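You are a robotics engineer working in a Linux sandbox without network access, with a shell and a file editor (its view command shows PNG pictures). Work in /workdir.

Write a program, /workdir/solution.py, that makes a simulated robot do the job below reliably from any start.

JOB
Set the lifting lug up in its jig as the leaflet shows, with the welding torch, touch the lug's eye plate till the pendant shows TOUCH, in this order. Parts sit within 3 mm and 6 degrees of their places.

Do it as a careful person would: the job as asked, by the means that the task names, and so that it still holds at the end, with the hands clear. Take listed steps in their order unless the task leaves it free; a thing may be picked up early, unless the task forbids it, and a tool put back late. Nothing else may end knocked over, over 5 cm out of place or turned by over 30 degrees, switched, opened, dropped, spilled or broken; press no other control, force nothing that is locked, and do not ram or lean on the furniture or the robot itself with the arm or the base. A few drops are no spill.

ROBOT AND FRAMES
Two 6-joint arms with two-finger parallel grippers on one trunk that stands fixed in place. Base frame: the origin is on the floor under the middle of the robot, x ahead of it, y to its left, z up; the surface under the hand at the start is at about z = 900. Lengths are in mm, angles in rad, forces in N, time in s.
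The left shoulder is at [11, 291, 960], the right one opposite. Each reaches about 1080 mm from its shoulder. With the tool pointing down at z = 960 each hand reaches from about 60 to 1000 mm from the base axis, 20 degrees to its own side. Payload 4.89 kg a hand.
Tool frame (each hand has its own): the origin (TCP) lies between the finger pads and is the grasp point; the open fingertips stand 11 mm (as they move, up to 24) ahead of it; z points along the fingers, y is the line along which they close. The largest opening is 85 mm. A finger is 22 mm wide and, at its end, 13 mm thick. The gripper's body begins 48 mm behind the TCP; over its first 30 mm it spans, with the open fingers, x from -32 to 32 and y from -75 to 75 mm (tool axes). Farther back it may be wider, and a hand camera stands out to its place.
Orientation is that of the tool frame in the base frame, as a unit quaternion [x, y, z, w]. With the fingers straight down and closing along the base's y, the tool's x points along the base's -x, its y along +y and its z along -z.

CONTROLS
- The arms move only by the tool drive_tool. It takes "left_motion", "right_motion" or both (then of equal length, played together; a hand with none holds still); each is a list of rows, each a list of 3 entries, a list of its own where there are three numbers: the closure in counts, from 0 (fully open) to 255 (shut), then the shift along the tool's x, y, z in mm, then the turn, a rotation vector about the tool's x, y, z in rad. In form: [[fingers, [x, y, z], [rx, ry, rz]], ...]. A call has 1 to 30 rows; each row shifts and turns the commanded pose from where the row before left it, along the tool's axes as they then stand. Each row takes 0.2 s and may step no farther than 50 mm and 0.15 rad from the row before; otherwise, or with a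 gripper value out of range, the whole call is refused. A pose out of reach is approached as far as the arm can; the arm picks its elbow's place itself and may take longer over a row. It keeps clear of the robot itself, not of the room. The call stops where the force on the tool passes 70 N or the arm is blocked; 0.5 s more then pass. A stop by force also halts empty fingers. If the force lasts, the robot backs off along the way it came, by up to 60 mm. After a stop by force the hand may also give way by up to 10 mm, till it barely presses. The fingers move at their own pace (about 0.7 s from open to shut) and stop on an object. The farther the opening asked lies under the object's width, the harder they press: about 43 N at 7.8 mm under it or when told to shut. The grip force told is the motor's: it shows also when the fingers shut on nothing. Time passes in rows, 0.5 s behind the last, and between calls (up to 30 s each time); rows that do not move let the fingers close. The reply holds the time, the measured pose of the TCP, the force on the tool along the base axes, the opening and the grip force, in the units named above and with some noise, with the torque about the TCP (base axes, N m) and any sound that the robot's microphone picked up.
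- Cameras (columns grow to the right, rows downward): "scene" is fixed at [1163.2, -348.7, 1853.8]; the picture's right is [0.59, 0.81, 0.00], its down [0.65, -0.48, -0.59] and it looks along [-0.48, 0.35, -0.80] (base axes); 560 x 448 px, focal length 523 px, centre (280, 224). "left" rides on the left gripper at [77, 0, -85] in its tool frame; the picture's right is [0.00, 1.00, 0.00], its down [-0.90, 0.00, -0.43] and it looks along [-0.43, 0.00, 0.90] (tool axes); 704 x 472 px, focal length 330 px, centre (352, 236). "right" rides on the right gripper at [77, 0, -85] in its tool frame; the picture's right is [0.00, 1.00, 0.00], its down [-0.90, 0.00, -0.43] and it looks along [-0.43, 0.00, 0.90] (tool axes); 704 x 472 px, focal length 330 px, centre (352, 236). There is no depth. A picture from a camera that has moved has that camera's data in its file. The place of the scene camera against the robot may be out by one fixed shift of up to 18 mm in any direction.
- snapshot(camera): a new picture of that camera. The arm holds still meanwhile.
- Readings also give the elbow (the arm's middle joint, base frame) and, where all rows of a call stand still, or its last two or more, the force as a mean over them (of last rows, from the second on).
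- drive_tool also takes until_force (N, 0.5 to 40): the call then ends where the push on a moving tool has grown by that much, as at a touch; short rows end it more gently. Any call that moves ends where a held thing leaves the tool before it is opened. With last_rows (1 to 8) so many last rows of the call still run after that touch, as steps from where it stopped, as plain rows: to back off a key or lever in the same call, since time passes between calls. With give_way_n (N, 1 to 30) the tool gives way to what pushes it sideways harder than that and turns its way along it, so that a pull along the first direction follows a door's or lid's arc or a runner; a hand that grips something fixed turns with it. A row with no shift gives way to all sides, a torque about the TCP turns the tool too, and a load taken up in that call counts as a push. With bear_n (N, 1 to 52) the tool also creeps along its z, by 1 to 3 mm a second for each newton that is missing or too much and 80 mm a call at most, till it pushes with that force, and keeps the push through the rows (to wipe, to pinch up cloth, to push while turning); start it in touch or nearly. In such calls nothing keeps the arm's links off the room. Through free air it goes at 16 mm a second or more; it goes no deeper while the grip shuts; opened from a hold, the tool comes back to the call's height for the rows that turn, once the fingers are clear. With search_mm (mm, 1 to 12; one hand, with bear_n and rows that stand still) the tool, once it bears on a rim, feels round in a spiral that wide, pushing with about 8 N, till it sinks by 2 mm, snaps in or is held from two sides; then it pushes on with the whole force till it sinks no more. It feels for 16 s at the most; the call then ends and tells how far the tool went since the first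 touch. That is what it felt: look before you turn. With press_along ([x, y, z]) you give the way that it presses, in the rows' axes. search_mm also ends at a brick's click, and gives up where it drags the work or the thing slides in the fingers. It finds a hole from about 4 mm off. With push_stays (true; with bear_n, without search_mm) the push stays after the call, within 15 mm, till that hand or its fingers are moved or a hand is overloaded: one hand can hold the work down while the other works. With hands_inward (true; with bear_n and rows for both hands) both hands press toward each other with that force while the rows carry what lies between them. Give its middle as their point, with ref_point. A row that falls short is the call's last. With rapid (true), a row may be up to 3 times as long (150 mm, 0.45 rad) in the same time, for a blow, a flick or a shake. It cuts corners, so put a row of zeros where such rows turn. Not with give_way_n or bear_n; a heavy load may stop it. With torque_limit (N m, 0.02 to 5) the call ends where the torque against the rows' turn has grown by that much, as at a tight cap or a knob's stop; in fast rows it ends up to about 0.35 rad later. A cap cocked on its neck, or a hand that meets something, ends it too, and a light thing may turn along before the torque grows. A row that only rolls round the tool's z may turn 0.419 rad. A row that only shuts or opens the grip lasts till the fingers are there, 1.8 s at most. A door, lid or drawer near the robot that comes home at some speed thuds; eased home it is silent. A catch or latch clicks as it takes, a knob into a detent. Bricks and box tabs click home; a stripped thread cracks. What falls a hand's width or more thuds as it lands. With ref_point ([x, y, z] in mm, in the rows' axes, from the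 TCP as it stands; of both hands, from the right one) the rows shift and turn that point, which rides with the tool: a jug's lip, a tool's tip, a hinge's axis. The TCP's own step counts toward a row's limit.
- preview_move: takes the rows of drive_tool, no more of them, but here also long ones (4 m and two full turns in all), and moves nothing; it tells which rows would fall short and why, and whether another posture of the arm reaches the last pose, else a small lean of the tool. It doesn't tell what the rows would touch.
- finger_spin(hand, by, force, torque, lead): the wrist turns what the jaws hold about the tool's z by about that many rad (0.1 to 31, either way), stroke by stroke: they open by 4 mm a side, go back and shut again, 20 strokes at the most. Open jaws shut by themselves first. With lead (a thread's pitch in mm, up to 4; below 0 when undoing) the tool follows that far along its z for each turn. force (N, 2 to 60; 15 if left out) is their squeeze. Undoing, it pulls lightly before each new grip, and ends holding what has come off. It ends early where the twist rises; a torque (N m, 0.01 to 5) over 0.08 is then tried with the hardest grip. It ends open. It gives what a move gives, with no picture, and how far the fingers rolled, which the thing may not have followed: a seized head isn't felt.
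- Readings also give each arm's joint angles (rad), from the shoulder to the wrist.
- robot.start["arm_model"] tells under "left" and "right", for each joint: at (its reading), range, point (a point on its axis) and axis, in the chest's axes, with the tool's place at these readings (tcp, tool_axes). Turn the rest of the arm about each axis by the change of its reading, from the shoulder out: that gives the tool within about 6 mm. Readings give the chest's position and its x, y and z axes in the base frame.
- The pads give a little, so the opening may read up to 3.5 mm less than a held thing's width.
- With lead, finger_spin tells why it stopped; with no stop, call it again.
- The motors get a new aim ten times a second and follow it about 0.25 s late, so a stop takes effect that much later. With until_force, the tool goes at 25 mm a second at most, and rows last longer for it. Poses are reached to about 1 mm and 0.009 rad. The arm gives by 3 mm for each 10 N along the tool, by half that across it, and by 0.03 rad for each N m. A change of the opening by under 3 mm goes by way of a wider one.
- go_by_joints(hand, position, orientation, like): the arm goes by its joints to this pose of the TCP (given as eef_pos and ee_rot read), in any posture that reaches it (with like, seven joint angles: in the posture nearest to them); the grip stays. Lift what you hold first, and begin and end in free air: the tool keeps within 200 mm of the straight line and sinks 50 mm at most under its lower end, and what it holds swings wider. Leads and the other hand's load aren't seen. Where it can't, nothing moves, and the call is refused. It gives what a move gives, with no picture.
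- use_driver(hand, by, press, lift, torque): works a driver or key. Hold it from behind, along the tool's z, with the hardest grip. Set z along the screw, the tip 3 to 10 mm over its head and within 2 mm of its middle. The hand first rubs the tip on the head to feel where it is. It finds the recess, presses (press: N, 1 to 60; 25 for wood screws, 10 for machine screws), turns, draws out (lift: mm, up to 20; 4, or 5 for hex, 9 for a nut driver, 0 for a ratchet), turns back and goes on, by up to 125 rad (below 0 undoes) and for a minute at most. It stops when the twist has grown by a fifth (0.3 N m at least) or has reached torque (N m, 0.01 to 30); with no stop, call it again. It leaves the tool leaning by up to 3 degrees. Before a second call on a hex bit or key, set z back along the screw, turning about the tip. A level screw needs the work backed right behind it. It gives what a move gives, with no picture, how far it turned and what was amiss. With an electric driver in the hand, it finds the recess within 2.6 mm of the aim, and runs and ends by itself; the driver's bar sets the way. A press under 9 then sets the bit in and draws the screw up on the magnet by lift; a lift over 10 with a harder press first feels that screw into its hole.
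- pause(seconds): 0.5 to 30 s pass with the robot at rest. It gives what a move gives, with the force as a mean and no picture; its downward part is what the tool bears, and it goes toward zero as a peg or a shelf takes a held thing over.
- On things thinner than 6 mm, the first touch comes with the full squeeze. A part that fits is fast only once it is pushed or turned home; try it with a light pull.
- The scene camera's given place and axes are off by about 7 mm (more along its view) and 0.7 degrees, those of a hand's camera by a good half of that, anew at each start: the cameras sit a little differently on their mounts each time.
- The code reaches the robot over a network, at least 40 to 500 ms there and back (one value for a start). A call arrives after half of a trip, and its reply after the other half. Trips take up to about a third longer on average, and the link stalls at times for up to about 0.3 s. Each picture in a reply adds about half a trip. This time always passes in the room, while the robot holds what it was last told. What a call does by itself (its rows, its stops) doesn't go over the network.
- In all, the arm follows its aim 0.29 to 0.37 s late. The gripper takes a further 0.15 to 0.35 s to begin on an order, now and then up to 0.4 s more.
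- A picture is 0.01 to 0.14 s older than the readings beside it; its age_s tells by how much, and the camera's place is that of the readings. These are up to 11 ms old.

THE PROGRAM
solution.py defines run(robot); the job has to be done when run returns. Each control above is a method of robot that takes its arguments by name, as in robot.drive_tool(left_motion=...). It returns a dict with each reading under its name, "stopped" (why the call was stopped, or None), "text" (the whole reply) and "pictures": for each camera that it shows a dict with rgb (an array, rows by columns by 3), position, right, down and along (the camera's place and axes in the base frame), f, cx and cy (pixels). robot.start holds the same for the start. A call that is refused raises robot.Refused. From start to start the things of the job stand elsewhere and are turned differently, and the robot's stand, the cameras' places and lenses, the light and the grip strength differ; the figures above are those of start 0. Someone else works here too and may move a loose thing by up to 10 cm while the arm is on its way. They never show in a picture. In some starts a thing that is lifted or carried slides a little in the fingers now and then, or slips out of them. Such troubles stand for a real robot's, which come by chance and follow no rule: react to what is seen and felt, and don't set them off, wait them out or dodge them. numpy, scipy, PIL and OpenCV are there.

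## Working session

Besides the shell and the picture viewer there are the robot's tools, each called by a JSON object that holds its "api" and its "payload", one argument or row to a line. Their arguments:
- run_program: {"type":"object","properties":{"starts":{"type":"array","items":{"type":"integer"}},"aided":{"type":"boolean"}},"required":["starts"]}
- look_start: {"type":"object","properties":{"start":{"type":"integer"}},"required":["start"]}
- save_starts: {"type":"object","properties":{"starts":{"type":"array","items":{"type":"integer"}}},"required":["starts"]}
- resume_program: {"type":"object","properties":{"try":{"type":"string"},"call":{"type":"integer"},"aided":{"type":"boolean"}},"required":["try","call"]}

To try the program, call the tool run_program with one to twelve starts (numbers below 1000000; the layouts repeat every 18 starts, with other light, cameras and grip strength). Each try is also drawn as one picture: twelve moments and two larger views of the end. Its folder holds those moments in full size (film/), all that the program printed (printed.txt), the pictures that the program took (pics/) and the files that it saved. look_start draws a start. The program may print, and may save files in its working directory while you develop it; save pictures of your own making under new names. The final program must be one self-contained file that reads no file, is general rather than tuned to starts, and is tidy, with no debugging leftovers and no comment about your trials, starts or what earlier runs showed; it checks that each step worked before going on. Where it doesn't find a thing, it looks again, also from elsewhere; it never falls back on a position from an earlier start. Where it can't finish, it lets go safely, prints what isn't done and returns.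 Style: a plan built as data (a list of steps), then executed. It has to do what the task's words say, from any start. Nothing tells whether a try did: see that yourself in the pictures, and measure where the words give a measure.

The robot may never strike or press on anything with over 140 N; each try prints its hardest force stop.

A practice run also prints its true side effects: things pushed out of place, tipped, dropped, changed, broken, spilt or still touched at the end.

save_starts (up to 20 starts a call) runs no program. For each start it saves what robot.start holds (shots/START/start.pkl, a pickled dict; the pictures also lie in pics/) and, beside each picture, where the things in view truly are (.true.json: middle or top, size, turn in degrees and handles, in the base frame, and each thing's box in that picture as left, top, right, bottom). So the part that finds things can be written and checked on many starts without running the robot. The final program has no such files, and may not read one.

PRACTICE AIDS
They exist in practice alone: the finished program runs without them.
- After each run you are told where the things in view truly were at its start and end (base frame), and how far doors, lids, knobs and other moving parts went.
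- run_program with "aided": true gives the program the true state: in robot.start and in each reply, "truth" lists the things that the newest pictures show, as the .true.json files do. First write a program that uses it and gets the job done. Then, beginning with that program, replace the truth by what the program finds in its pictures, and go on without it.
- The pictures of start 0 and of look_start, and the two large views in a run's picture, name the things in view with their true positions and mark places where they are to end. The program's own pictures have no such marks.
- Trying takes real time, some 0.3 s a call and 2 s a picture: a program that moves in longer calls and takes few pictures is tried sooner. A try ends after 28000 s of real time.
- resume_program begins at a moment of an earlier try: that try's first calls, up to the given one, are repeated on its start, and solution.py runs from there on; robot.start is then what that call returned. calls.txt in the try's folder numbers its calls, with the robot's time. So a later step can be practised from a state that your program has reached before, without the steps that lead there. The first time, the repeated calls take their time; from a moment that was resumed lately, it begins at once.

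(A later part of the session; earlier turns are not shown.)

```bash
cd /workdir; cat dev/p1_geo.py dev/p2_vision.py
```

```text
"""Sets a lifting lug up in its jig and touches its eye plate with the welding torch.

Things are found by fitting edge models to the hand cameras' pictures; the cameras are
calibrated on the holes of the bench. Lengths are in mm, angles in degrees, forces in N.
A pose is a 4 x 4 matrix in the base frame.
"""
import itertools
from collections import Counter, namedtuple
from contextlib import suppress
from functools import lru_cache

import cv2
import numpy as np
from numpy.linalg import inv, norm
from scipy.ndimage import maximum_filter
from scipy.optimize import least_squares
from scipy.spatial import ConvexHull
from scipy.spatial.transform import Rotation


class Failed(Exception):
    """A step did not work out."""


# ---------------------------------------------------------------- geometry

def pose(x=0.0, y=0.0, z=0.0, yaw=0.0, pitch=0.0, roll=0.0):
    T = np.eye(4)
    T[:3, :3] = Rotation.from_euler("ZYX", [yaw, pitch, roll], degrees=True).as_matrix()
    T[:3, 3] = x, y, z
    return T


def twist(v):
    """The pose of a shift and a rotation vector (rad)."""
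    T = np.eye(4)
    T[:3, :3] = Rotation.from_rotvec(v[3:]).as_matrix()
    T[:3, 3] = v[:3]
    return T


def untwist(T):
    return np.r_[T[:3, 3], Rotation.from_matrix(T[:3, :3]).as_rotvec()]


def put(T, points):
    return np.asarray(points, float) @ T[:3, :3].T + T[:3, 3]


def placed(T, point):
    """T's attitude at another point."""
    T = T.copy()
    T[:3, 3] = point
    return T


def shifted(T, by):
    return placed(T, T[:3, 3] + by)


def between(A, B, share):
    return A @ twist(untwist(inv(A) @ B) * share)


def apart(A, B):
    """Distance and angle between two poses."""
    v = untwist(inv(A) @ B)
    return norm(v[:3]), np.degrees(norm(v[3:]))


def heading(v):
    return np.degrees(np.arctan2(v[1], v[0]))


def unit(v):
    return v / (norm(v, axis=-1, keepdims=True) + 1e-12)


def box(xs, ys, zs):
    return np.array(list(itertools.product(xs, ys, zs)), float)


def circle(r, x=0.0, y=0.0, n=20, start=0, end=360):
    a = np.radians(np.linspace(start, end, n, endpoint=end - start < 360))
    return np.c_[x + r * np.cos(a), y + r * np.sin(a)]


def rectangle(length, width, x=0.0, y=0.0):
    return np.array([[1, 1], [-1, 1], [-1, -1], [1, -1]]) * [length / 2, width / 2] + [x, y]


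def prism(outline, axis, *levels):
    """A flat outline set at each of these levels along an axis."""
    return np.vstack([np.insert(np.array(outline, float), axis, v, axis=1) for v in levels])


def rod(a, b, ra, rb=None):
    """A cylinder or cone from a to b."""
    a, b = np.array(a, float), np.array(b, float)
    across = np.linalg.svd((b - a)[None])[2][1:]
    ring = circle(1.0, n=24) @ across
    return np.vstack([a + ra * ring, b + (rb or ra) * ring])


class Shape:
    """Convex solids with openings, kept as face planes and as points along the edges.

    An opening is an outline, the axis that it goes through and its two levels on that axis.
    Of rounded solids only the flanks are looked for, of hidden ones nothing.
    """

    def __init__(self, solids, openings=(), rounded=(), hidden=(), step=3.0):
        self.hulls, self.corners, edges = [], [], []
        for k, points in enumerate([*solids, *rounded, *hidden]):
            hull = ConvexHull(points)
            self.hulls.append(np.unique(hull.equations.round(6), axis=0))
            self.corners.append(points[hull.vertices])
            normals = hull.equations[:, :3]
            for i, (face, neighbours) in enumerate(zip(hull.simplices, hull.neighbors)):
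                for corner, j in enumerate(neighbours):
                    bend = normals[i] @ normals[j]
                    if j > i and bend < 0.9999:
                        shown = k < len(solids) + (bend > 0.8) * len(rounded)
                        edges.append((*points[np.delete(face, corner)], normals[i], normals[j], shown))
        for outline, axis, levels in openings:
            for side, level in zip((-1, 1), levels):
                rim, out = prism(outline, axis, level), side * np.eye(3)[axis]
                edges += [(a, b, out, 0 * out, True) for a, b in zip(rim, np.roll(rim, 1, 0))]
        rows = []
        for a, b, n1, n2, shown in edges:
            length = norm(b - a)
            n = int(np.ceil(length / step))
            rows += [np.r_[a + (b - a) * (i + 0.5) / n, (b - a) / length, n1, n2, shown * length / n]
                     for i in range(n)]
        self.points, self.along, self.n1, self.n2, length = np.split(np.array(rows), [3, 6, 9, 12], 1)
        self.length = length[:, 0]
        self.sharp = (self.n1 * self.n2).sum(1) < 0.8
        self.skin = np.vstack([self.points, *self.corners])
        self.balls = np.array([[*c.mean(0), norm(c - c.mean(0), axis=1).max()] for c in self.corners])
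        self.middle = (self.skin.min(0) + self.skin.max(0)) / 2
        self.radius = norm(self.skin - self.middle, axis=1).max()

    def distance(self, points):
        """How far each point is outside the shape (at least)."""
        return np.min([(points @ h[:, :3].T + h[:, 3]).max(1) for h in self.hulls], axis=0)

    def hides(self, points, eye):
        """Which of the points the shape hides from the eye."""
        hit = np.zeros(len(points), bool)
        if not len(points):
            return hit
        rays, reach, middle = unit(eye - points), norm(eye - points, axis=1), points.mean(0)
        aside = norm(np.cross(self.balls[:, :3] - middle, unit(eye - middle)), axis=1)
        for h in itertools.compress(self.hulls, aside < self.balls[:, 3] + norm(points - middle, axis=1).max()):
            rate = rays @ h[:, :3].T + 1e-9
            t = -(points @ h[:, :3].T + h[:, 3]) / rate
            enter = np.where(rate < 0, t, 0.0).max(1).clip(0)
            leave = np.where(rate > 0, t, np.inf).min(1)
            hit |= np.minimum(leave, reach) - enter > 0.3
        return hit


def clearance(bodies, obstacles, enough=30.0):
    """The smallest gap between two lists of (shape, pose)."""
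    gap = enough
    for (a, A), (b, B) in itertools.product(bodies, obstacles):
        if norm(put(A, a.middle) - put(B, b.middle)) - a.radius - b.radius < gap:
            for p, q, T in ((a, b, inv(B) @ A), (b, a, inv(A) @ B)):
                points = put(T, p.skin)
                near = ((points > q.skin.min(0) - gap) & (points < q.skin.max(0) + gap)).all(1)
                if near.any():
                    gap = min(gap, q.distance(points[near]).min())
    return gap


# ---------------------------------------------------------------- the things

BENCH = 900.0
HOLE_PITCH = 50.8
UP = np.array([0.0, 0.0, 1.0])

JIG = Shape([box((-80, 80), (-65, 65), (2, 15.3)), box((-18, 18), (36, 56), (15.3, 92.3))]
            + [np.vstack([rod((x, -10, 15.3), (x, -10, 25), 5), rod((x, -10, 25), (x, -10, 30), 3.3)])
               for x in (-38, 38)], [(circle(8.3, 0, 72.5), 1, (36, 56))])
PAD = Shape([box((-50, 50), (-28, 28), (-4, 4))],
            [(o, 2, (-4, 4)) for o in (circle(5.2, -38), circle(5.2, 38), rectangle(24.4, 6.6),
                                       rectangle(5.4, 12.4, 0, -15), rectangle(5.4, 12.4, 0, 15))])
# The upright plates have their origin in the middle of the shoulder, the pin under its head.
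EYE = Shape([prism([(-26, 0), (26, 0), *circle(22, 0, 48, 13, 0, 180)], 1, -3, 3),
             box((-12, 12), (-3, 3), (-7.6, 0))], [(circle(8.3, 0, 48), 1, (-3, 3))], step=2)
GUSSET = Shape([prism([(-11.5, 0), (11.5, 0), (11.5, 12), (-1.5, 30), (-11.5, 30)], 1, -2.5, 2.5),
                box((-6, 6), (-2.5, 2.5), (-7.6, 0))], step=1.5)
PIN = Shape([np.vstack([rod((-21.8, 0, 0), (-19.8, 0, 0), 12, 14), rod((-19.8, 0, 0), (0, 0, 0), 14)]),
             np.vstack([rod((0, 0, 0), (74, 0, 0), 8), rod((74, 0, 0), (78, 0, 0), 8, 5.6)])])
BOARD = Shape([box((-130, 130), (-85, 85), (0, 8))]
              + [box((x - 4, x + 4), (-75, -5), (8, 16)) for x in (-95, -45)]
              + [box((23, 87), ys, (8, 26)) for ys in ((34, 44.3), (51.7, 62))]
              + [box(xs, (32, 64), (8, 22)) for xs in ((-111.5, -101.2), (-94.8, -41.2), (-34.8, -24.5))],
              hidden=[box((50, 80), (y - 4, y + 4), (8, 29)) for y in (-35, -4)], step=4)
PENDANT = Shape([box((-77, 77), (-60, 60), (0, 60))], [(rectangle(60, 17, -4, 6), 2, (0, 67))],
                hidden=[rod((54, 42, 60), (54, 42, 88), 17)], step=4)
LEAFLET = Shape([prism([(-96, 0), (-93, 0), (56, 263), (53, 265)], 0, -210, 210),
                 box((-210, 210), (-93, 94), (0, 3))]
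                + [prism([(-91, 3), (85, 3), (21, 202)], 0, x - 1.5, x + 1.5) for x in (-125, 125)], step=6)
ANGLE = Shape([box((-110, 94), (-79, -3), (0, 9.5)),
               prism([*circle(29, 91, 29, 7, -90, 90), *circle(29, -91, 29, 7, 90, 270)], 1, -3, 3)],
              hidden=[box((-46, -28), (3, 92), (0, 87)), rod((-125, -53, 0), (-125, -53, 43), 13)], step=5)


def along_nozzle(s):
    return np.array([-175.6, 22.7, 0.0]) + s * unit(np.array([-1.0, 1.0, 0.0]))


# The torch lies along x from its handle, with the neck bent toward y.
WIRE_TIP = along_nozzle(82.3)
TORCH = Shape([np.vstack([rod(along_nozzle(18), along_nozzle(53), 11.7), rod(along_nozzle(53), along_nozzle(73), 11.7, 8.3)]),
               rod(along_nozzle(9), along_nozzle(18), 12.4)],
              rounded=[rod((-85, 0, 0), (52, 0, 0), 17.3, 18.3), rod((52, 0, 0), (70, 0, 0), 18.3, 13),
                       rod((70, 0, 0), (130, 0, 0), 13, 11), rod((-85, 0, 0), (-103, 0, 0), 11.7),
                       rod((-103, 0, 0), (-142, 0, 0), 8), rod((-142, 0, 0), (-157, 5, 0), 8),
                       rod((-157, 5, 0), along_nozzle(0), 8), rod(along_nozzle(0), along_nozzle(9), 12.4)],
              hidden=[box((-75, -20), (15, 29), (-7, 7))])
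NOZZLE = Shape([rod(along_nozzle(0), WIRE_TIP, 12, 8)])
DISPLAY = Shape([box((-34, 26), (-2.5, 14.5), (66, 67))])
PATCH = Shape([box((-90, 90), (-90, 90), (25, 30))], step=30)
TABLE = Shape([box((250, 1300), (-700, 900), (-40, 0))], step=2000)


def finger_reach(width):
    """How far the fingertips stand ahead of the TCP at this opening."""
    return np.sqrt(57.15 ** 2 - (width / 2 - 5) ** 2) - 32.1


@lru_cache(None)
def gripper(width):
    tip, y = finger_reach(width), width / 2
    side = [prism([(y, tip), (y + 7, tip), (y + 13, tip - 7), (y + 13, tip - 38), (y, tip - 38)], 0, -11, 11),
            prism([(y + 6, tip - 38), (y + 30, tip - 38), (75, -36), (75, -95), (y + 6, tip - 58)], 0, -14, 14),
            prism([(y - 1, tip - 47), (y + 12, tip - 41), (y + 14, tip - 52), (20, -70), (5, -65)], 0, -20, 20),
            box((-17, 17), (55, 75), (-95, -36))]
    body = [np.vstack([box((-14, 14), (-38, 38), (-48,)), box((-39, 39), (-44, 44), (-100, -150))]),
            box((-57, -32), (-19, 19), (-130, -85))]
    return Shape(side + [s * [1, -1, 1] for s in side] + body, step=5)


CAMERA_BODY = Shape([box((36, 100), (-24, 24), (-117, -81))], step=5)


# ---------------------------------------------------------------- seeing

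# How far an edge is looked for in the rounds of a fit (pixels), by how well the thing's place is known.
NEAR = (4, 3, 2, 2, 1.5)
MIDDLING = (6, *NEAR)
FAR = (10, 8, *MIDDLING)


class View:
    """A picture with its camera; mount is the camera's correction, shared by its pictures."""

    def __init__(self, picture, mount, hiders):
        self.rgb = np.ascontiguousarray(picture["rgb"], np.uint8)
        self.f = picture["f"]
        self.centre = np.array([picture["cx"], picture["cy"]]) - 0.5
        self.size = np.array(self.rgb.shape[1::-1])
        self.given = np.eye(4)
        axes = np.array([picture[k] for k in ("right", "down", "along")], float).T
        self.given[:3] = np.c_[Rotation.from_matrix(axes).as_matrix(), picture["position"]]
        self.mount, self.hiders = mount, hiders
        self.soft = cv2.GaussianBlur(self.rgb.astype(np.float32) + 30, (0, 0), 0.7)
        self.heed, self.grains = np.ones(self.rgb.shape[:2], np.float32), {}

    def camera(self):
        return self.given @ twist(self.mount)

    def project(self, points):
        q = put(inv(self.camera()), points)
        return q[..., :2] / np.maximum(q[..., 2:], 1.0) * self.f + self.centre

    def ray(self, pixels):
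        flat = (np.asarray(pixels, float) - self.centre) / self.f
        return np.insert(flat, 2, 1.0, axis=-1) @ self.camera()[:3, :3].T

    def on_level(self, pixels, z):
        eye, rays = self.camera()[:3, 3], self.ray(pixels)
        return eye + rays * (z - eye[2]) / np.minimum(rays[..., 2:], -1e-3)

    def inside(self, pixels, margin=3):
        return ((pixels > margin) & (pixels < self.size - 1 - margin)).all(-1)

    def sees(self, points, others=()):
        eye, seen = self.camera()[:3, 3], self.inside(self.project(points))
        for shape, T in [*self.hiders, *others]:
            if seen.any():
                seen[seen] = ~shape.hides(put(inv(T), points[seen]), put(inv(T), eye))
        return seen

    def edges(self, shape, T, others=(), whole=False):
        """The shape's visible edge points, their pixels, normals and lengths in the picture.
        With whole, only what the shape itself hides is left out."""
        eye = put(inv(T), self.camera()[:3, 3])
        front1, front2 = ((n * (eye - shape.points)).sum(1) > 0 for n in (shape.n1, shape.n2))
        shown = ((front1 != front2) | (shape.sharp & front1)) & (shape.length > 0)
        shown[shown] = ~shape.hides(shape.points[shown], eye)
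        if not whole:
            shown[shown] = self.sees(put(T, shape.points[shown]), others)
        points = shape.points[shown]
        pixels = self.project(put(T, points))
        along = self.project(put(T, points + shape.along[shown])) - pixels
        return points, pixels, unit(along[:, ::-1] * [-1, 1]), norm(along, axis=1) * shape.length[shown]

    def overlook(self, things):
        """Takes the weight off the hands, and most of it off the bench's holes and the edges of these things."""
        coarse = np.dstack(np.meshgrid(*(np.arange(4, n, 8) for n in self.size)))
        free = self.sees(self.on_level(coarse.reshape(-1, 2), BENCH)).reshape(coarse.shape[:2])
        self.heed = cv2.resize(cv2.erode(np.float32(free), None), self.size)
        for hole in bench_holes(self):
            cv2.circle(self.heed, np.int32(hole + 0.5), int(11 * self.scale(self.on_level(hole, BENCH))), 0.3, -1)
        for shape, T in things:
            _, pixels, normals, length = self.edges(shape, T, things)
            for pixel, half in zip(pixels, normals[:, ::-1] * [-0.5, 0.5] * length[:, None]):
                cv2.line(self.heed, np.int32(pixel - half + 0.5), np.int32(pixel + half + 0.5), 0.3, 4)
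        self.grains = {}

    def grain(self, blur):
        """The direction of the picture's edges, as a field of doubled angles."""
        blur = round(blur * 4 + 0.4) / 4
        if blur not in self.grains:
            gx, gy = (cv2.Sobel(self.soft, -1, *d, scale=1 / 8) / self.soft for d in ((1, 0), (0, 1)))
            xx, yy, xy = (gx * gx).mean(2), (gy * gy).mean(2), (gx * gy).mean(2)
< truncated lines 330-339 >
...def match(self, shape, attitude, places, blur, count=90):
        """How well the shape, at this attitude and each of these places, lies on the picture's edges."""
        camera, middle = self.camera(), places.mean(0)
        points, weights = self.pattern(shape, shifted(attitude, middle), count=count, whole=True)
        x, y, z = (np.float32(put(inv(camera), places).T)[..., None]
                   + np.float32(put(attitude, points) @ camera[:3, :3]).T[:, None])
        u, v = (q / z.clip(1) * np.float32(self.f) + np.float32(c) for q, c in zip((x, y), self.centre))
        return cv2.remap(self.grain(blur), u, v, cv2.INTER_LINEAR).reshape(len(places), -1) @ np.float32(weights)

    def pattern(self, shape, T, others=(), count=90, whole=False):
        """Evenly spread points of the shape's visible edges, and weights to match them with the grain."""
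        points, _, normals, length = self.edges(shape, T, others, whole)
        if len(points) < 12:
            return shape.points[:1], np.zeros(2)
        pick = np.searchsorted(length.cumsum(), (np.arange(count) + 0.5) / count * length.sum())
        nx, ny = normals[pick].T
        return points[pick], np.c_[nx * nx - ny * ny, 2 * nx * ny].ravel() * np.sqrt(length.sum())

    def coloured(self, colour):
        """The pixels of this colour, measured against the picture's usual colour."""
        rgb = self.soft - 29
        lit = rgb[abs(rgb.mean(2) - 140) < 80]
        cast = np.median(lit / lit.mean(1, keepdims=True), axis=0)
        hue, saturation, value = cv2.split(cv2.cvtColor(rgb / cast, cv2.COLOR_RGB2HSV))
        low, high = colour.hue
        mask = ((hue - low) % 360 <= high - low) & (saturation >= colour.vivid) & (value > colour.bright)
        return cv2.morphologyEx(np.uint8(mask), cv2.MORPH_OPEN, np.ones((5, 5)))


def sample(image, pixels):
    flat = pixels.reshape(-1, 2).astype(np.float32)
    rows = np.resize(flat, (len(flat) // 1024 + 1, 1024, 2))
    values = cv2.remap(image, rows, None, cv2.INTER_LINEAR, borderMode=cv2.BORDER_REPLICATE)
    return values.reshape(-1, *image.shape[2:])[:len(flat)].reshape(*pixels.shape[:-1], *image.shape[2:])


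def nearest_edges(view, pixels, normals, reach):
    """How far along each normal the likeliest edge lies (pixels), and how clear it is (0 to 1)."""
    t = np.arange(-reach - 1, reach + 1.1, 0.5)
    line = pixels[:, None] + t[:, None] * normals[:, None]
    aside = normals[:, None, ::-1] * [-0.7, 0.7]
    profile = (sample(view.soft, line + aside) + sample(view.soft, line - aside)) / 2
    slope = norm(profile[:, 2:] - profile[:, :-2], axis=2) / norm(profile.mean(1), axis=1)[:, None]
    before, here, after, t = slope[:, :-2], slope[:, 1:-1], slope[:, 2:], t[2:-2]
    clear = here ** 2 / (here ** 2 + 0.025 ** 2) * ((here >= before) & (here > after))
    best = np.arange(len(pixels)), (clear * here ** 0.3 * np.exp(-0.5 * (t / reach) ** 2)).argmax(1)
    fine = (after - before)[best] / np.maximum((2 * here - before - after)[best], 1e-6) / 4
    return t[best[1]] + fine.clip(-0.3, 0.3), clear[best]


def fit(shape, T, views, slack, others=(), reaches=MIDDLING):
    """Moves the shape onto the pictures' edges; slack is how far it may be off along and about
    its axes. Gives the pose and the share of its edges that were found."""
    start, score = T, 0.0
    slack = np.r_[slack[:3], np.radians(slack[3:])] + 1e-5
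    nudges = np.diag([0.1] * 3 + [1e-3] * 3)
    for reach in reaches:
        rows = []
        for view in views:
            points, pixels, normals, length = view.edges(shape, T, others)
            if len(points):
                moved = [((view.project(put(T @ twist(n), points)) - pixels) * normals).sum(1) / n.sum()
                         for n in nudges]
                rows.append(np.column_stack([*moved, *nearest_edges(view, pixels, normals, reach), length]))
        if not rows:
            return T, 0.0
        rows = np.vstack(rows)
        J, (off, clear, length) = rows[:, :6], rows[:, 6:].T
        step, gone = np.zeros(6), untwist(inv(start) @ T)
        for scale in np.linspace(reach, reach / 3, 5):
            w = clear * length / 8 / (1 + ((off - J @ step) / scale) ** 2) ** 2
            step = np.linalg.solve((J.T * w) @ J + np.diag(slack ** -2), J.T @ (w * off) - gone / slack ** 2)
        T = T @ twist(step)
        score = (clear * np.exp(-0.5 * (off - J @ step) ** 2)) @ length / (length.sum() + 20)
    return T, score


def best_fit(shape, guesses, views, slack, others=(), reaches=MIDDLING):
    return max((fit(shape, T, views, slack, others, reaches) for T in guesses), key=lambda f: f[1], default=(None, 0))


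def search(shape, view, places, attitudes, step, keep=5):
    """The poses, of all these places and attitudes, that lie best on the picture's edges."""
    blur, found = 0.4 * step * view.scale(places.mean(0)), []
    cells = np.unique((places[:, :2] - places[:, :2].min(0)) // 180, axis=0, return_inverse=True)[1].ravel()
    for cell, attitude in itertools.product(range(cells.max() + 1), attitudes):
        group = places[cells == cell]
        scores = view.match(shape, attitude, group, blur)
        found.append((scores.max(), shifted(attitude, group[scores.argmax()])))
    best = []
    for _, T in sorted(found, key=lambda f: -f[0]):
        if len(best) < keep and all(np.hypot(*apart(T, other)) > 15 for other in best):
            best.append(T)
    return best


def hunt(shape, T, views, about, spread, others=(), tries=8000):
    """The poses that lie best on the pictures' edges, of ever more narrowly sampled shifts and turns of T.
    These are along and about the axes of the pose about."""
    rng, best = np.random.default_rng(0), np.zeros((1, 6))
    spread = np.r_[spread[:3], np.radians(spread[3:])]
    patterns = [view.pattern(shape, T, others) for view in views]
    for narrow, blur in ((1, 2.0), (0.4, 1.2), (0.2, 0.8), (0.1, 0.5)):
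        moves = np.resize(best, (tries, 6)) + rng.normal(size=(tries, 6)) * spread * narrow
        turned, scores = Rotation.from_rotvec(-moves[:, 3:]).as_matrix(), 0
        for view, (points, weights) in zip(views, patterns):
            scale = view.scale(np.median(put(T, points), axis=0))
            pixels = view.project(put(about, put(inv(about) @ T, points) @ turned + moves[:, None, :3]))
            scores += sample(view.grain(blur * scale), pixels).reshape(tries, -1) @ weights * np.sqrt(scale)
        best = moves[np.argsort(-scores)[:int(80 * narrow)]]
    return [about @ twist(v) @ inv(about) @ T for v in best[::3]]


def unlikeliness(shape, T, things):
    """How far a pose is from resting on these things, by sinking in or by hovering."""
    return max(0, abs(clearance([(shape, T)], things, 10)) - 2)


def rummage(shape, attitudes, views, things, middle, radius, step, keep):
    """The best poses, with their scores, of a thing that rests somehow near this point of the bench."""
    n, rises, found, tried = int(radius / step), np.arange(-14, 19, step), [], []
    middle = middle + 14 * UP
    grid = step * np.dstack([*np.mgrid[-n:n + 1, -n:n + 1][::-1], np.zeros((2 * n + 1, 2 * n + 1))])
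    for view in views:
        view.overlook(things)
    # A raised place looks like the place behind it on the level that is searched.
    eyes = [view.camera()[:3, 3] - middle for view in views]
    behind = [np.float32(np.vstack([eye + (grid - eye) * eye[2] / (eye[2] - rise) for rise in rises])[..., :2]) / step + n
              for eye in eyes]
    for attitude in attitudes:
        flat = [view.match(shape, attitude, middle + grid.reshape(-1, 3), 0.4 * step * view.scale(middle), 48)
                for view in views]
        scores = sum(cv2.remap(f.reshape(grid.shape[:2]), b, None, cv2.INTER_LINEAR) for f, b in zip(flat, behind))
        scores = scores.reshape(-1, *grid.shape[:2])
        peaks = np.argwhere(scores == maximum_filter(scores, (3, 9, 9)))
        found += [(scores[k, i, j], shifted(attitude, middle + grid[i, j] + rises[k] * UP))
                  for k, i, j in peaks[np.argsort(-scores[tuple(peaks.T)])[:12]]]
    for _, T in sorted(found, key=lambda f: -f[0]):
        close = [P for P in tried if norm(put(T, shape.middle) - put(P, shape.middle)) < shape.radius]
        if (len(tried) < keep and len(close) < max(2, 250 / radius) and all(np.hypot(*apart(T, P)) > 20 for P in close)
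                and unlikeliness(shape, T, things) < shape.radius / 7):
            tried.append(T)
    return sorted((refine(shape, T, views, things) for T in tried), key=lambda f: -f[1])


def refine(shape, T, views, things):
    """The pose of a loose thing from a rough guess, and its score."""
    guesses = hunt(shape, T, views, pose(*put(T, shape.middle)), (2.5, 2.5, 3, 9, 9, 6), things, 2000)
    T, score = best_fit(shape, guesses[:2], views, (4, 4, 4, 8, 8, 8), things, NEAR)
    seen, whole = (sum(view.edges(shape, T, things, w)[3].sum() for view in views) for w in (False, True))
    return T, score * min(1, 2 * seen / whole) - 0.04 * unlikeliness(shape, T, things)


def bench_holes(view):
    """The pixels of the middles of the round holes in the bench."""
    grey = view.soft.mean(2)
    corner = view.on_level(view.centre, BENCH) - [330, 330, 0]
    ground = corner + 1.5 * np.dstack([*np.mgrid[:440, :440], np.zeros((440, 440))])
    flat = np.log(sample(grey, view.project(ground)))
    spokes, t = prism(circle(1.0, n=24), 2, 0.0), np.linspace(-3, 3, 25)
    solve = np.linalg.pinv(np.c_[spokes[:, :2], np.ones(24)])
    r, holes = 1.5 * np.hypot(*np.mgrid[-9:10, -9:10]), []
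    for radius in (4.1, 8.5):
        disc, ring = (np.float32(m / m.sum()) for m in (r < radius - 0.5, abs(r - radius - 3.5) < 1.5))
        rim = cv2.filter2D(flat, -1, ring)
        spread = np.sqrt(abs(cv2.filter2D(flat * flat, -1, ring) - rim * rim))
        dark = rim - cv2.filter2D(flat, -1, disc) - 3 * spread
        middles = ground[(dark == cv2.dilate(dark, np.ones((11, 11)))) & (dark > 0.12)]
        if not len(middles):
            continue
        for _ in range(3):
            pixels = view.project(middles[:, None, None] + spokes[:, None] * (radius + t)[:, None])
            rise = np.gradient(sample(grey, pixels), axis=2)
            w = (rise - 0.6 * rise.max(2, keepdims=True)).clip(0) + 1e-9
            edge = (w * t).sum(2) / w.sum(2)
            change = edge @ solve.T
            middles[:, :2] += change[:, :2]
        ragged = (edge - change[:, :2] @ spokes[:, :2].T).std(1)
        good = (ragged < 0.3) & (abs(change[:, 2]) < 1.2) & view.inside(pixels).all((1, 2))
        holes += list(view.project(middles[good]))
    return np.reshape(holes, (-1, 2))


def calibrate(sightings, grid=None):
    """Corrects a camera's mount so that the holes in its pictures fall on one square grid.
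    Gives the grid's pose, which is also fitted unless it is given."""
    sightings = [(view, holes) for view, holes in sightings if len(holes) > 3]
    if not sightings:
        raise Failed("the holes of the bench were not seen")
    mount, known = sightings[0][0].mount, grid is not None
    if not known:
        view, holes = max(sightings, key=lambda s: len(s[1]))
        points = view.on_level(holes, BENCH)
        phase = lambda yaw: np.exp(2j * np.pi * put(pose(yaw=-yaw), points)[:, :2] / HOLE_PITCH).mean(0)
        yaw = max(np.arange(-45, 45, 0.5), key=lambda a: abs(phase(a)).sum())
        grid = pose(yaw=yaw) @ pose(*np.angle(phase(yaw)) * HOLE_PITCH / 2 / np.pi, BENCH)
        grid = grid @ pose(*np.round(put(inv(grid), points.mean(0)) / HOLE_PITCH) * HOLE_PITCH)
    prior = np.array([8, 8, 8, 0.02, 0.02, 0.02] + ([1e-3] * 3 + [1e-6] if known else [30, 30, 1, 0.1]))
    x = np.r_[mount, 0, 0, 0, 0]
    moved = lambda v: grid @ twist(np.r_[v[6:9], 0, 0, v[9]])

    def misses(v):
        mount[:] = v[:6]
        return np.concatenate([(view.project(put(moved(v), n)) - holes).ravel()
                               for (view, holes), n in zip(sightings, nodes)] + [0.2 * v / prior])

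    for scale in (3.0, 1.0, 0.4):
        nodes = [np.round(put(inv(moved(x)), view.on_level(holes, BENCH)) / HOLE_PITCH) * HOLE_PITCH
                 for view, holes in sightings]
        x = least_squares(misses, x, loss="cauchy", f_scale=scale, x_scale=prior).x
    if np.median(abs(misses(x))) > 0.8:
        raise Failed("the camera could not be calibrated on the bench")
    return moved(x)


def turns(step, span=360, **lean):
    return [pose(yaw=yaw, **lean) for yaw in np.arange(0, span, step)]


def lying(shape, step, *ways):
    """The attitudes of a shape that rests on the origin at each of these pitches and rolls, turned all round."""
    attitudes = [A for pitch, roll in ways for A in turns(step, pitch=pitch, roll=roll)]
    return [shifted(A, -np.r_[put(A, shape.middle)[:2], put(A, shape.skin)[:, 2].min()]) for A in attitudes]


Colour = namedtuple("Colour", "hue vivid bright")
YELLOW, WOOD, GREEN = Colour((42, 66), 0.45, 60), Colour((22, 55), 0.1, 110), Colour((60, 100), 0.5, 50)
COPPER, BLUISH, PALE = Colour((15, 40), 0.4, 60), Colour((200, 235), 0.18, 70), Colour((0, 360), 0.0, 130)

# How to find a thing: a point of it with its colour and height over the bench, the attitudes and the
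# spacing of the places that are tried, how far these may be off, and the score that is asked.
Kind = namedtuple("Kind", "shape point colour height attitudes step slack good")
FLAT = (6, 6, 0.3, 0.05, 0.05, 6)
TIPPED = turns(8, 180) + turns(8, roll=27) + turns(8, pitch=18)
KINDS = {
    "jig": Kind(JIG, (0, 46, 92), YELLOW, 92, turns(5), 5, FLAT, 0.62),
    "board": Kind(BOARD, (0, 45, 8), WOOD, 8, turns(4), 6, FLAT, 0.5),
    "pendant": Kind(PENDANT, (-4, 6, 67), GREEN, 67, turns(5), 5, FLAT, 0.55),
    "torch": Kind(TORCH, (-208, 54, 0), COPPER, 17, turns(3), 4, (6, 6, 1, 3, 1, 6), 0.55),
    "leaflet": Kind(LEAFLET, (170, 40, 3), PALE, 3, turns(5), 12, (12, 12, 0.3, 0.05, 0.05, 4), 0.45),
    "steel angle": Kind(ANGLE, (0, -40, 9), BLUISH, 9, turns(5), 8, FLAT, 0.55),
    "pad": Kind(PAD, (22, 0, 4), BLUISH, 20, TIPPED, 4, (6, 6, 8, 15, 15, 6), 0.6),
}


def find(kind, views, level, others=(), near=None):
    """The best poses of a thing in these pictures, with their scores. It is searched for in the first."""
    view = views[0]
    mask = cv2.dilate(view.coloured(kind.colour), np.ones((7, 7)))
    places = view.on_level(np.argwhere(mask)[:, ::-1], level + kind.height)
    middle, radius = near or (view.camera()[:3, 3], 550)
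    places = places[norm((places - middle)[:, :2], axis=1) < radius]
    if not len(places):
        return []
    places[:, :2] = np.round(places[:, :2] / kind.step) * kind.step
    attitudes = [A @ pose(*np.negative(kind.point)) for A in kind.attitudes]
    guesses = search(kind.shape, view, np.unique(places.round(3), axis=0), attitudes, kind.step)
    reaches = (kind.step + 2, 5, *NEAR)
    return sorted((fit(kind.shape, T, views, kind.slack, others, reaches) for T in guesses), key=lambda f: -f[1])
```

```bash
cd /workdir; cat dev/p3_motion.py
```

```text
# ---------------------------------------------------------------- moving

SHUT = 255
LENS = pose(77, 0, -85)
STEEPEST = 58


class Dropped(Failed):
    """The held thing has left the fingers."""


def pointing(point, yaw, lean=0.0, roll=0.0):
    """A tool pose with the fingers down, leaning toward the yaw's direction and rolled about it."""
    return pose(*point, yaw) @ pose(roll=-roll) @ pose(pitch=180 - lean)


def watching(point, distance, yaw, tilt):
    """The tool pose from which its camera sees the point above the fingers."""
    return pointing(point, yaw, tilt - 13) @ pose(pitch=-13) @ pose(z=-distance) @ pose(pitch=13) @ inv(LENS)


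def back(T, distance):
    return T @ pose(z=-distance)


def slant(T):
    """The tool's angle from pointing straight down."""
    return np.degrees(np.arccos(np.clip(-T[2, 2], -1, 1)))


def righted(T, limit=0):
    """The tool pose turned toward pointing down, till it slants by this angle at most."""
    turn = unit(np.cross(T[:3, 2], -UP)) * np.radians(max(0, slant(T) - limit))
    return placed(twist(np.r_[0, 0, 0, turn]) @ T, T[:3, 3])


class Hand:
    """One arm with its gripper and camera."""

    def __init__(self, cell, side):
        self.cell, self.side = cell, side
        self.mirror = np.array([1.0, 1.0 if side == "right" else -1.0, 1.0])
        self.closure = self.counts(self.width)
        self.load = None
        self.mount, self.sightings = np.zeros(6), []

    def reading(self, name):
        return self.cell.readings[f"{self.side}_{name}"]

    @property
    def pose(self):
        return twist(np.r_[self.reading("eef_pos"), Rotation.from_quat(self.reading("ee_rot")).as_rotvec()])

    @property
    def width(self):
        return self.reading("width")

    @property
    def force(self):
        return np.array(self.reading("contact_force"))

    @property
    def other(self):
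        return self.cell.left if self is self.cell.right else self.cell.right

    @property
    def held(self):
        """Where the held thing is."""
        return self.pose @ self.load.pose

    def holding(self, T):
        """The tool pose that puts the held thing at T."""
        return T @ inv(self.load.pose)

    def note_hold(self, T):
        self.load = self.load._replace(pose=inv(self.pose) @ T)

    @staticmethod
    def counts(width):
        return int(np.clip(round(3 * (85 - width)), 0, SHUT))

    def posture(self, T):
        """For a tool pose: balls (middle, radius) that fill the arm, its stretch and its wrist's angle."""
        x, y, z = (T[:3, :3] * self.mirror[:, None] * self.mirror).T
        base, wrist = np.array([60.0, -420.0, 960.0]), T[:3, 3] * self.mirror - 242 * z
        swing = heading(wrist - base) - np.degrees(np.arcsin(min(1, 134 / norm((wrist - base)[:2]))))
        out, side = pose(yaw=swing)[:3, :2].T
        link = unit(np.cross(z, side))
        forearm = wrist - 100 * link - 134 * side
        stretch = norm(forearm - base)
        rise = np.arctan2((forearm - base)[2], (forearm - base) @ out) + np.arccos(
            np.clip((stretch ** 2 + 425 ** 2 - 392 ** 2) / (850 * stretch), -1, 1))
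        elbow = base + 425 * (np.cos(rise) * out + np.sin(rise) * UP)
        links = [(base + 138 * side, elbow + 138 * side, 58), (elbow, elbow + 150 * side, 62), (elbow, forearm, 46),
                 (forearm - 10 * side, forearm + 134 * side, 46), (wrist - 120 * link, wrist, 46),
                 (wrist - 25 * z, wrist + 110 * z, 44)]
        balls = np.vstack([np.c_[np.linspace(a, b, int(norm(b - a) / 30) + 2) * self.mirror,
                                 np.full(int(norm(b - a) / 30) + 2, r)] for a, b, r in links])
        return balls, stretch, self.mirror[1] * np.degrees(np.arctan2(-link @ y, -link @ x))

    def reaches(self, T):
        _, stretch, angle = self.posture(T)
        return 220 < stretch < 803 and abs(angle) < 171 and slant(T) < STEEPEST

    def bulk(self, T):
        hand = np.array([[80, 0, -99, 30], [-44, 0, -108, 28], [0, 55, -50, 24], [0, -55, -50, 24],
                         [0, 55, -80, 24], [0, -55, -80, 24], [0, 0, -75, 38], [0, 0, -10, 28]], float)
        return np.vstack([self.posture(T)[0], np.c_[put(T, hand[:, :3]), hand[:, 3]]])

    def gap(self, T, obstacles, width=None, load=None, enough=30.0):
        """The room between the arm at this pose, with what it holds, and the obstacles."""
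        bodies = [(gripper(round(self.width if width is None else width)), T), (CAMERA_BODY, T)]
        if load:
            bodies.append((load.shape, T @ load.pose))
        balls = self.posture(T)[0]
        arm = [(shape.distance(put(inv(P), balls[:, :3])) - balls[:, 3]).min() for shape, P in obstacles]
        return clearance(bodies, obstacles, min([enough, *arm]))

    def gap_to_other(self, T, other_at=None):
        a, b = self.bulk(T), self.other.bulk(self.other.pose if other_at is None else other_at)
        return (norm(a[:, None, :3] - b[:, :3], axis=2) - a[:, 3:] - b[:, 3]).min()

    def leeway(self, T):
        """The room at this pose from the things on the bench, the other arm and what that holds."""
        carried = [(self.other.load.shape, self.other.held)] if self.other.load else []
        return min(self.gap(T, self.cell.things() + carried, load=self.load), self.gap_to_other(T) - 15)

    def line(self, A, B, step, turn):
        """Poses along a straight line; the tool turns the way that keeps the wrist in its range."""
        angles = np.unwrap([self.posture(between(A, B, s))[2] for s in np.linspace(0, 1, 7)], period=360)
        extra = 360 * round((angles[-1] - self.posture(B)[2]) / 360)
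        at = lambda s: between(A, B, s) @ pose(yaw=extra * s)
        angle = max(apart(at(s), at(s + 0.1))[1] for s in np.arange(10) / 10) * 10
        n = int(max(apart(A, B)[0] / step, angle / turn)) + 1
        return [at(s) for s in np.linspace(0, 1, n + 1)]

    def drive(self, steps, **options):
        """Plays these shifts and turns; tells whether something stopped them."""
        rows = [[self.closure, v[:3].tolist(), v[3:].tolist()] for v in steps]
        for first in range(0, len(rows), 30):
            reply = self.cell.call("drive_tool", **{self.side + "_motion": rows[first:first + 30]}, **options)
            if self.load and self.width < self.load.width - 3.5:
                self.cell.lost_at = put(self.held, self.load.shape.middle)
                self.open(self.load.width + 10)
                raise Dropped("the thing slipped out of the fingers")
            if reply["stopped"]:
                return True
        return False

    def rest(self, rows=3, **options):
        return self.drive(np.zeros((rows, 6)), **options)

    def press(self, direction, force, rows=10):
        """Pushes gently this way while giving way to all sides."""
        self.rest(rows, bear_n=force, give_way_n=1.5, press_along=(direction @ self.pose[:3, :3]).tolist())

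    def move(self, *way, step=45.0, turn=7.5, **options):
        """Goes through these poses in straight lines; tells whether something stopped it."""
        poses = [self.pose]
        for T in way:
            poses += self.line(poses[-1], T, step, turn)[1:]
        steps = [untwist(inv(a) @ b) for a, b in zip(poses, poses[1:])]
        return self.drive(steps + [np.zeros(6)] * 2, **options)

    def go(self, *way, **options):
        """Moves through free air."""
        if self.move(*way, **options) or apart(self.pose, way[-1])[0] > 20:
            raise Failed(f"the {self.side} arm did not get where it was sent")

    def settle(self, T, within=0.7):
        for _ in range(4):
            distance, angle = apart(self.pose, T)
            if distance < within and angle < 0.7 * within:
                break
            self.move(between(self.pose, T, 0.8))

    def route(self, T):
        """A free way to T, or None."""
        A = self.pose
        needed = min(15, self.leeway(A) - 1, self.leeway(T) - 1)
        raised = lambda P, z: shifted(P, UP * max(0, z - P[2, 3]))
        aside = self.mirror * [400, -250, 1250]
        ways = [[raised(A, z), raised(T, z), T] for z in (0, 1050, 1110, 1200, 1300)]
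        for z in (1110, 1250):
            up, over = raised(A, z), raised(T, z)
            ways += [[up, righted(up), righted(over), over, T],
                     [up, placed(righted(A), aside), placed(righted(T), aside), over, T]]
        for way in ways:
            poses = (P for a, b in zip([A, *way], way) for P in self.line(a, b, 20, 10)[1:])
            if all(self.posture(P)[1] < 808 and slant(P) < STEEPEST + 5 and self.leeway(P) > needed for P in poses):
                return way
        return None

    def travel(self, T):
        way = self.route(T)
        if not way:
            raise Failed(f"there is no free way for the {self.side} arm")
        self.go(*way, step=30 if self.load else 45)

    def open(self, width):
        self.load, self.closure = None, self.counts(width)
        if self.rest(4):
            self.rest(4)

    def shut(self):
        self.closure = SHUT
        self.rest(5)

    def grip(self, load):
        """Shuts on a thing; opens again and backs off if it is not between the fingers."""
        opening = self.width
        self.shut()
        if abs(self.width - load.width) > 3:
            self.open(opening)
            self.go(back(self.pose, 50))
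            raise Failed(f"the {self.side} hand did not catch hold")
        self.load = load._replace(width=self.width)

    def look(self):
        picture = self.cell.call("snapshot", camera=self.side)["pictures"][self.side]
        hands = [(gripper(round(h.width)), h.pose) for h in (self.cell.right, self.cell.left)]
        view = View(picture, self.mount, hands)
        if len(self.sightings) < 12 and not self.load:
            self.sightings.append((view, bench_holes(view)))
        return view
```

```bash
cd /workdir; cat dev/p4_cell.py
```

```text
# ---------------------------------------------------------------- the parts and how they are held

# A grasp: the tool's pose in the part's frame, the part's width there, the opening, and a cost.
Grasp = namedtuple("Grasp", "pose width opening cost")
Load = namedtuple("Load", "shape pose width name")
# A part: the grasps for setting it in; its poses on the lug (whose frame is the pad's, with y toward the post),
# how far it may be off there, how deep it goes in and how wide of its seat it comes down; its places on the
# board and the depth of their slots; the attitudes in which it may lie about, those in which it lies flat,
# the lines on which it can be pinched then (a point, the way of closing and the width), and the rolls that
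# leave it looking the same.
Part = namedtuple("Part", "shape grasps seats slack depth berth rests slot fallen flat lines rolls", defaults=[(0,)])


def grasp(tips, yaw, width, opening, cost, lean=0.0, roll=0.0):
    """The grasp that has the closed fingertips at this point."""
    return Grasp(back(pointing(tips, yaw, lean, roll), finger_reach(width)), width, opening, cost)


@lru_cache(None)
def pinches(name):
    """The grasps from all round a part's lines, the firmest first."""
    part, found = PARTS[name], []
    for (point, way, width), angle, flip, aside, past in itertools.product(
            part.lines, range(0, 360, 10), (0, 180), (-10, 0, 10), (1.4, 4.5, 9)):
        tips = pose(*point) @ way @ pose(pitch=angle) @ pose(aside, 0, past, flip)
        x, y, z = put(inv(tips), part.shape.skin).T
        on_pads, in_palm = (abs(x) < 11) & (z < 0), (abs(x) < 22) & (z < -38)
        if not in_palm.any() and abs(y[on_pads]).max(initial=0) < width / 2 + 1:
            cost = (9 - past) / 8 + abs(aside) / 20 + norm(point - part.shape.middle) / 30
            found += [Grasp(back(tips, finger_reach(width)), width, min(width + more, 85), cost + dearer)
                      for more, dearer in ((12, 0), (5, 0.8))]
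    return sorted(found, key=lambda g: g.cost)


PAD_OPENING = 66
PAD_GRASPS = [grasp((end * x, aside, 4 - depth), 90 - 90 * end * side, 56, PAD_OPENING,
                    (37 - x) / 60 + (6.5 - depth) / 3 + abs(roll) / 8 + abs(aside) / 8 + (side < 0) * 0.8, roll=roll)
              for end, x, side, depth, roll, aside in itertools.product(
                  (1, -1), (37, 28, 15), (1, -1), (6.5, 5, 3.5), (0, 6, -6), (0, 2.5, -2.5))]
PIN_GRASPS = [Grasp(back(pointing((x, 0, 0), yaw, lean), finger_reach(28) - 8), 28, 40,
                    (x + 13) / 30 + abs(lean) / 40 + yaw / 300)
              for x, yaw, lean in itertools.product((-13, -5), (0, 180), range(-40, 41, 10))]
PIN_ROLLS = (0, 20, -20, 30, -30, 40, -40)
UPRIGHT = (3, 0.5, 0.5, 2, 1, 1)
ON_A_FACE = (0, 90), (0, -90)
ALONG_X, ALONG_Y, ALONG_Z, ACROSS_SLOPE = pose(yaw=90), pose(), pose(roll=90), pose(pitch=-36) @ pose(yaw=90)
OUTER_GUSSET = Part(
    GUSSET, [grasp((9.5, 0, 7), yaw, 5, 20, yaw / 360) for yaw in (0, 180)],
    seats=[pose(0, -15, 4, -90)], slack=UPRIGHT, depth=7.6, berth=4,
    rests=[pose(x, 48, 18, yaw) for yaw in (90, -90) for x in (-38, -98)], slot=11.6,
    fallen=lying(GUSSET, 15, *ON_A_FACE, *((pitch, 0) for pitch in (0, 54, -54, 90, -90, 126, 180))),
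    flat=lying(GUSSET, 30, *ON_A_FACE),
    lines=[((0, 0, 10), ALONG_Y, 5), ((-6, 0, 21), ALONG_Y, 5), ((0, 0, 9.5), ALONG_X, 23), ((0, 0, 4), ALONG_X, 23),
           ((-3.7, 0, 11.2), ALONG_Z, 37.6), ((0, 0, 6), ACROSS_SLOPE, 25.7)])
PARTS = {
    "pad": Part(
        PAD, PAD_GRASPS,
        seats=[pose(), pose(yaw=180)], slack=(0.5, 0.5, 1, 0.5, 0.5, 0.5), depth=15, berth=0,
        rests=[], slot=0,
        fallen=lying(PAD, 7, (0, 0), (0, 30), (20, 0), (0, 90)), flat=lying(PAD, 30, (0, 0), (0, 180)),
        lines=[((x, 0, 0), ALONG_Y, 56) for x in (0, 25, -25, 42, -42)] + [((0, y, 0), ALONG_Z, 8) for y in (15, -15)],
        rolls=(0, 180)),
    "eye plate": Part(
        EYE, [grasp((0, 0, 44), yaw, 6, 25, 0) for yaw in (0, 180)],
        seats=[pose(z=4), pose(z=4, yaw=180)], slack=UPRIGHT, depth=7.6, berth=0,
        rests=[pose(55, 48, 17.7, yaw) for yaw in (0, 180)], slot=16,
        fallen=lying(EYE, 8, (0, 90), (0, 70), (0, 110), (0, 0), (95, 0), (29, 0)), flat=lying(EYE, 30, *ON_A_FACE),
        lines=[((x, 0, z), ALONG_Y, 6) for x, z in ((0, 30), (12, 38), (-12, 38), (0, 10))]
        + [((0, 0, z), ALONG_X, width) for z, width in ((35, 47), (50, 44.3), (12, 50.6))]
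        + [((0, 0, 31.2), ALONG_Z, 77.6)]),
    "inner gusset": OUTER_GUSSET._replace(seats=[pose(0, 15, 4, 90)]),
    "outer gusset": OUTER_GUSSET,
    "pin": Part(
        PIN, PIN_GRASPS,
        seats=[pose(0, -3, 52, 90)], slack=(5, 1, 1, 0, 0.3, 1), depth=78, berth=0,
        rests=[pose(64.5, -52, 30, 90)], slot=0,
        fallen=lying(PIN, 6, (4.4, 0)) + lying(PIN, 360, (-90, 0)), flat=lying(PIN, 30, (4.4, 0)),
        lines=[((x, 0, 0), ALONG_Y, width) for x, width in ((-11, 28), (20, 16), (50, 16))],
        rolls=range(0, 360, 3)),
}
SHAPES = {name: thing.shape for name, thing in (KINDS | PARTS).items()}
FURNITURE = ("leaflet", "pendant", "steel angle")
LUG_ON_JIG = pose(0, -10, 20)
SEATED = (2.5, 5)
IN_FINGERS = np.array([1, 0, 1, 0, 1, 0])
# Overviews of the bench: the point looked at, the tool's yaw and the camera's tilt.
OUTLOOKS = [((500, -120), 0, 0), ((800, -50), 20, 28), ((500, 230), 90, 30), ((600, -330), -40, 10),
            ((620, 60), 45, 24), ((420, -150), -90, 15), ((860, 120), 40, 40)]


# ---------------------------------------------------------------- the work cell

class Cell:
    """The robot, and what it knows of the things on the bench."""

    def __init__(self, robot):
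        self.robot, self.readings = robot, dict(robot.start)
        self.right, self.left = Hand(self, "right"), Hand(self, "left")
        self.grid = None
        self.poses, self.seated, self.reached = {}, [], set()
        self.doubted, self.missed = {}, []
        self.lost_at = self.torch_home = self.handover = None

    def call(self, control, **arguments):
        reply = getattr(self.robot, control)(**arguments)
        self.readings.update(reply)
        return reply

    @property
    def level(self):
        return BENCH if self.grid is None else self.grid[2, 3]

    @property
    def lug(self):
        return self.poses["pad"] if self.seated else self.poses["jig"] @ LUG_ON_JIG

    @property
    def achieved(self):
        in_hand = {"torch"} if self.left.load and not self.right.load or "touch" in self.reached else set()
        return {*self.seated, *self.reached} - {"torch"} | in_hand

    def on_board(self, name):
        return name in self.poses and all(abs((inv(self.poses["board"]) @ self.poses[name])[:2, 3]) < (130, 85))

    def off_seat(self, name):
        """How far a part is from its seat, as a distance and an angle."""
        seats = [self.lug @ seat for seat in PARTS[name].seats]
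        return min((apart(self.poses[name], S) for S in seats), key=sum) if name in self.poses else (np.inf, np.inf)

    def free_rests(self, name):
        others = [self.poses[n] for n in PARTS if n != name and n in self.poses]
        rests = [self.poses["board"] @ rest for rest in PARTS[name].rests]
        return [rest for rest in rests if all(apart(rest, T)[0] > 25 for T in others)]

    def things(self, *but):
        return [(SHAPES[n], T) for n, T in self.poses.items() if n not in but] + [(TABLE, pose(z=self.level))]

    def room(self, T, width, *but):
        """The right arm's room at this pose; it keeps a wider berth round the furniture."""
        furniture = [(SHAPES[n], self.poses[n]) for n in FURNITURE if n in self.poses]
        return min(self.right.gap(T, self.things(*but, *FURNITURE), width, enough=3),
                   self.right.gap(T, furniture, width, enough=9) - 6) if self.right.reaches(T) else -99

    def update(self, name, T):
        """Notes where a thing is; what stands on it goes along."""
        if name in self.poses:
            riders = {"jig": self.seated, "board": [n for n in PARTS if self.on_board(n)]}
            for rider in set(riders.get(name, [])) & set(self.poses):
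                self.poses[rider] = T @ inv(self.poses[name]) @ self.poses[rider]
        self.poses[name] = T

    def overview(self, point, yaw, tilt):
        self.right.travel(watching((*point, self.level), 490, yaw, tilt))
        return self.right.look()

    def inspect(self, shape, T, but=(), distance=215, count=2):
        """Close pictures of a thing from different sides."""
        hand, points = self.right, put(T, shape.skin[::len(shape.skin) // 60 + 1])
        options, views = [], []
        for yaw, tilt, farther in itertools.product(range(-180, 180, 30), (18, 35, 50), (0, 70)):
            W = watching(put(T, shape.middle), distance + farther, yaw, tilt)
            if hand.reaches(W) and hand.leeway(W) > 20:
                eye = (W @ LENS)[:3, 3]
                hidden = np.any([s.hides(put(inv(P), points), put(inv(P), eye)) for s, P in self.things(*but)], 0)
                turn = abs(hand.posture(W)[2] - hand.posture(hand.pose)[2])
                options.append((hidden.mean() + tilt / 150 + farther / 300 + turn / 900, unit(eye - points.mean(0)), W))
        while options and len(views) < count:
            _, side, W = min(options, key=lambda o: o[0])
            if hand.route(W):
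                hand.travel(W)
                views.append(hand.look())
                options = [o for o in options if o[1] @ side < np.cos(np.radians(27))]
            options = [o for o in options if o[2] is not W]
        if not views:
            raise Failed("there is no place to look from")
        return views

    def guesses(self, name):
        """Where a thing may be: where it was, then wherever the overviews show something like it."""
        kind, outlooks = KINDS[name], OUTLOOKS
        if name in self.poses:
            yield self.poses[name]
            outlooks = sorted(OUTLOOKS, key=lambda o: norm(self.poses[name][:2, 3] - o[0]))
        for outlook in outlooks:
            for T, score in find(kind, [self.overview(*outlook)], self.level)[:1]:
                if score > kind.good - 0.12:
                    yield T

    def locate(self, name):
        """Measures a thing from close by; gives the pictures."""
        kind = KINDS[name]
        for guess in self.guesses(name):
            self.update(name, guess)
            own = [name, *self.seated] if name == "jig" else [name]
            views = self.inspect(NOZZLE if name == "torch" else kind.shape, guess, own, 290 if name == "board" else 215)
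            if len(self.right.sightings) < 12:
                self.grid = calibrate(self.right.sightings)
            T, score = fit(kind.shape, guess, views, kind.slack, self.things(name), FAR)
            if score > kind.good:
                self.update(name, T)
                return views
        raise Failed(f"the {name} was not found")

    def still_there(self, name, views, others=()):
        """Whether these pictures show a thing where it was; once found again at that place, it is trusted."""
        here = self.poses[name]
        T, score = fit(SHAPES[name], here, views, (2, 2, 0.3, 0.3, 0.3, 2), [*self.things(name), *others])
        if score > 0.45 and np.hypot(*apart(T, here)) < 3:
            return True
        before = self.doubted.pop(name, None)
        if before is not None and np.hypot(*apart(before, here)) < 3:
            return True
        self.doubted[name] = here
        return False

    def judge(self, name, views, margin):
        """A part's pose in or over its seat and its score; standing proud has to score better by the margin."""
        part, others = PARTS[name], self.things(name)
        seat, way_out = self.lug @ part.seats[0], np.array([-1, 0, 0]) if name == "pin" else UP
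        T, score = fit(part.shape, seat, views, part.slack, others, NEAR)
        guesses = [seat @ pose(*way_out * d) for d in np.arange(3.8, min(part.depth, 30) + 1, 3.8)]
        proud, likelier = best_fit(part.shape, guesses, views, part.slack, others, NEAR)
        return (proud, likelier) if likelier > score + margin else (T, score)

    def check_lug(self, *new):
        """Measures the jig, and notes which parts sit in it as they should."""
        views = self.locate("jig")
        expected, self.seated = [name for name in PARTS if name in (*self.seated, *new)], []
        for name in expected:
            margin, enough = (0.08, 0.5) if name in new else (0.15, 0.38)
            T, score = self.judge(name, views, margin)
            if score < enough + 0.05 or apart(T, self.lug @ PARTS[name].seats[0])[0] > 2.5:
                closer = self.inspect(SHAPES[name], self.lug @ PARTS[name].seats[0], [name], 185)
                T, score = self.judge(name, closer, margin)
            self.poses[name] = T
            if score < enough:
                self.lost_at = self.poses.pop(name)[:3, 3]
            elif np.less(self.off_seat(name), SEATED).all():
                self.seated.append(name)

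    def examine(self, name, guess):
        """Looks closely for a part at or near this pose; tells whether it was found."""
        part, things = PARTS[name], self.things(name)
        views = self.inspect(part.shape, guess, [name], count=3)
        found = [refine(part.shape, guess, views, things)]
        if found[0][1] < 0.7:
            middle = np.r_[put(guess, part.shape.middle)[:2], self.level]
            near = rummage(part.shape, part.fallen, views, things, middle, 30, 2.5, 10)
            found += near + [refine(part.shape, T, views, things) for T, _ in near[:2]]
        T, score = max(found, key=lambda f: f[1])
        if score > 0.57:
            self.poses[name] = max((T @ pose(roll=roll) for roll in part.rolls), key=lambda P: P[2, 2])
        return score > 0.57

    def seek(self, name):
        """Looks for a part that may lie anyhow, first round where it was lost and then farther out."""
        part, things, examined = PARTS[name], self.things(name), []
        for offset in [(0, 0), *circle(220, n=6)]:
            middle = np.r_[self.lost_at[:2] + offset, self.level]
            middle[0] = max(middle[0], 360)
            with suppress(Failed):
                views = self.inspect(PATCH, pose(*middle), distance=280, count=3)
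                for T, score in rummage(part.shape, part.fallen, views, things, middle, 150, 3.5, 20)[:5]:
                    if score > 0.38 and all(apart(T, other)[0] > 30 for other in examined):
                        examined.append(T)
                        if self.examine(name, T):
                            return
        raise Failed(f"the {name} was not found")

    def locate_part(self, name):
        """Finds a part: half way in its seat, in its place on the board, where it was left, or anywhere about."""
        part = PARTS[name]
        if name in self.poses and np.less(self.off_seat(name), (35, 5)).all():
            return
        if part.rests and (name not in self.poses or self.on_board(name)):
            views = self.locate("board")
            guesses = [rest @ pose(along) for rest in self.free_rests(name) for along in (0, -5, 5)]
            T, score = best_fit(part.shape, guesses, views, part.slack, self.things(*PARTS), NEAR)
            if score > 0.58:
                self.poses[name] = T
                return
        if name in self.poses:
            if self.examine(name, self.poses[name]):
                return
            self.lost_at = self.poses.pop(name)[:3, 3]
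        self.seek(name)
```

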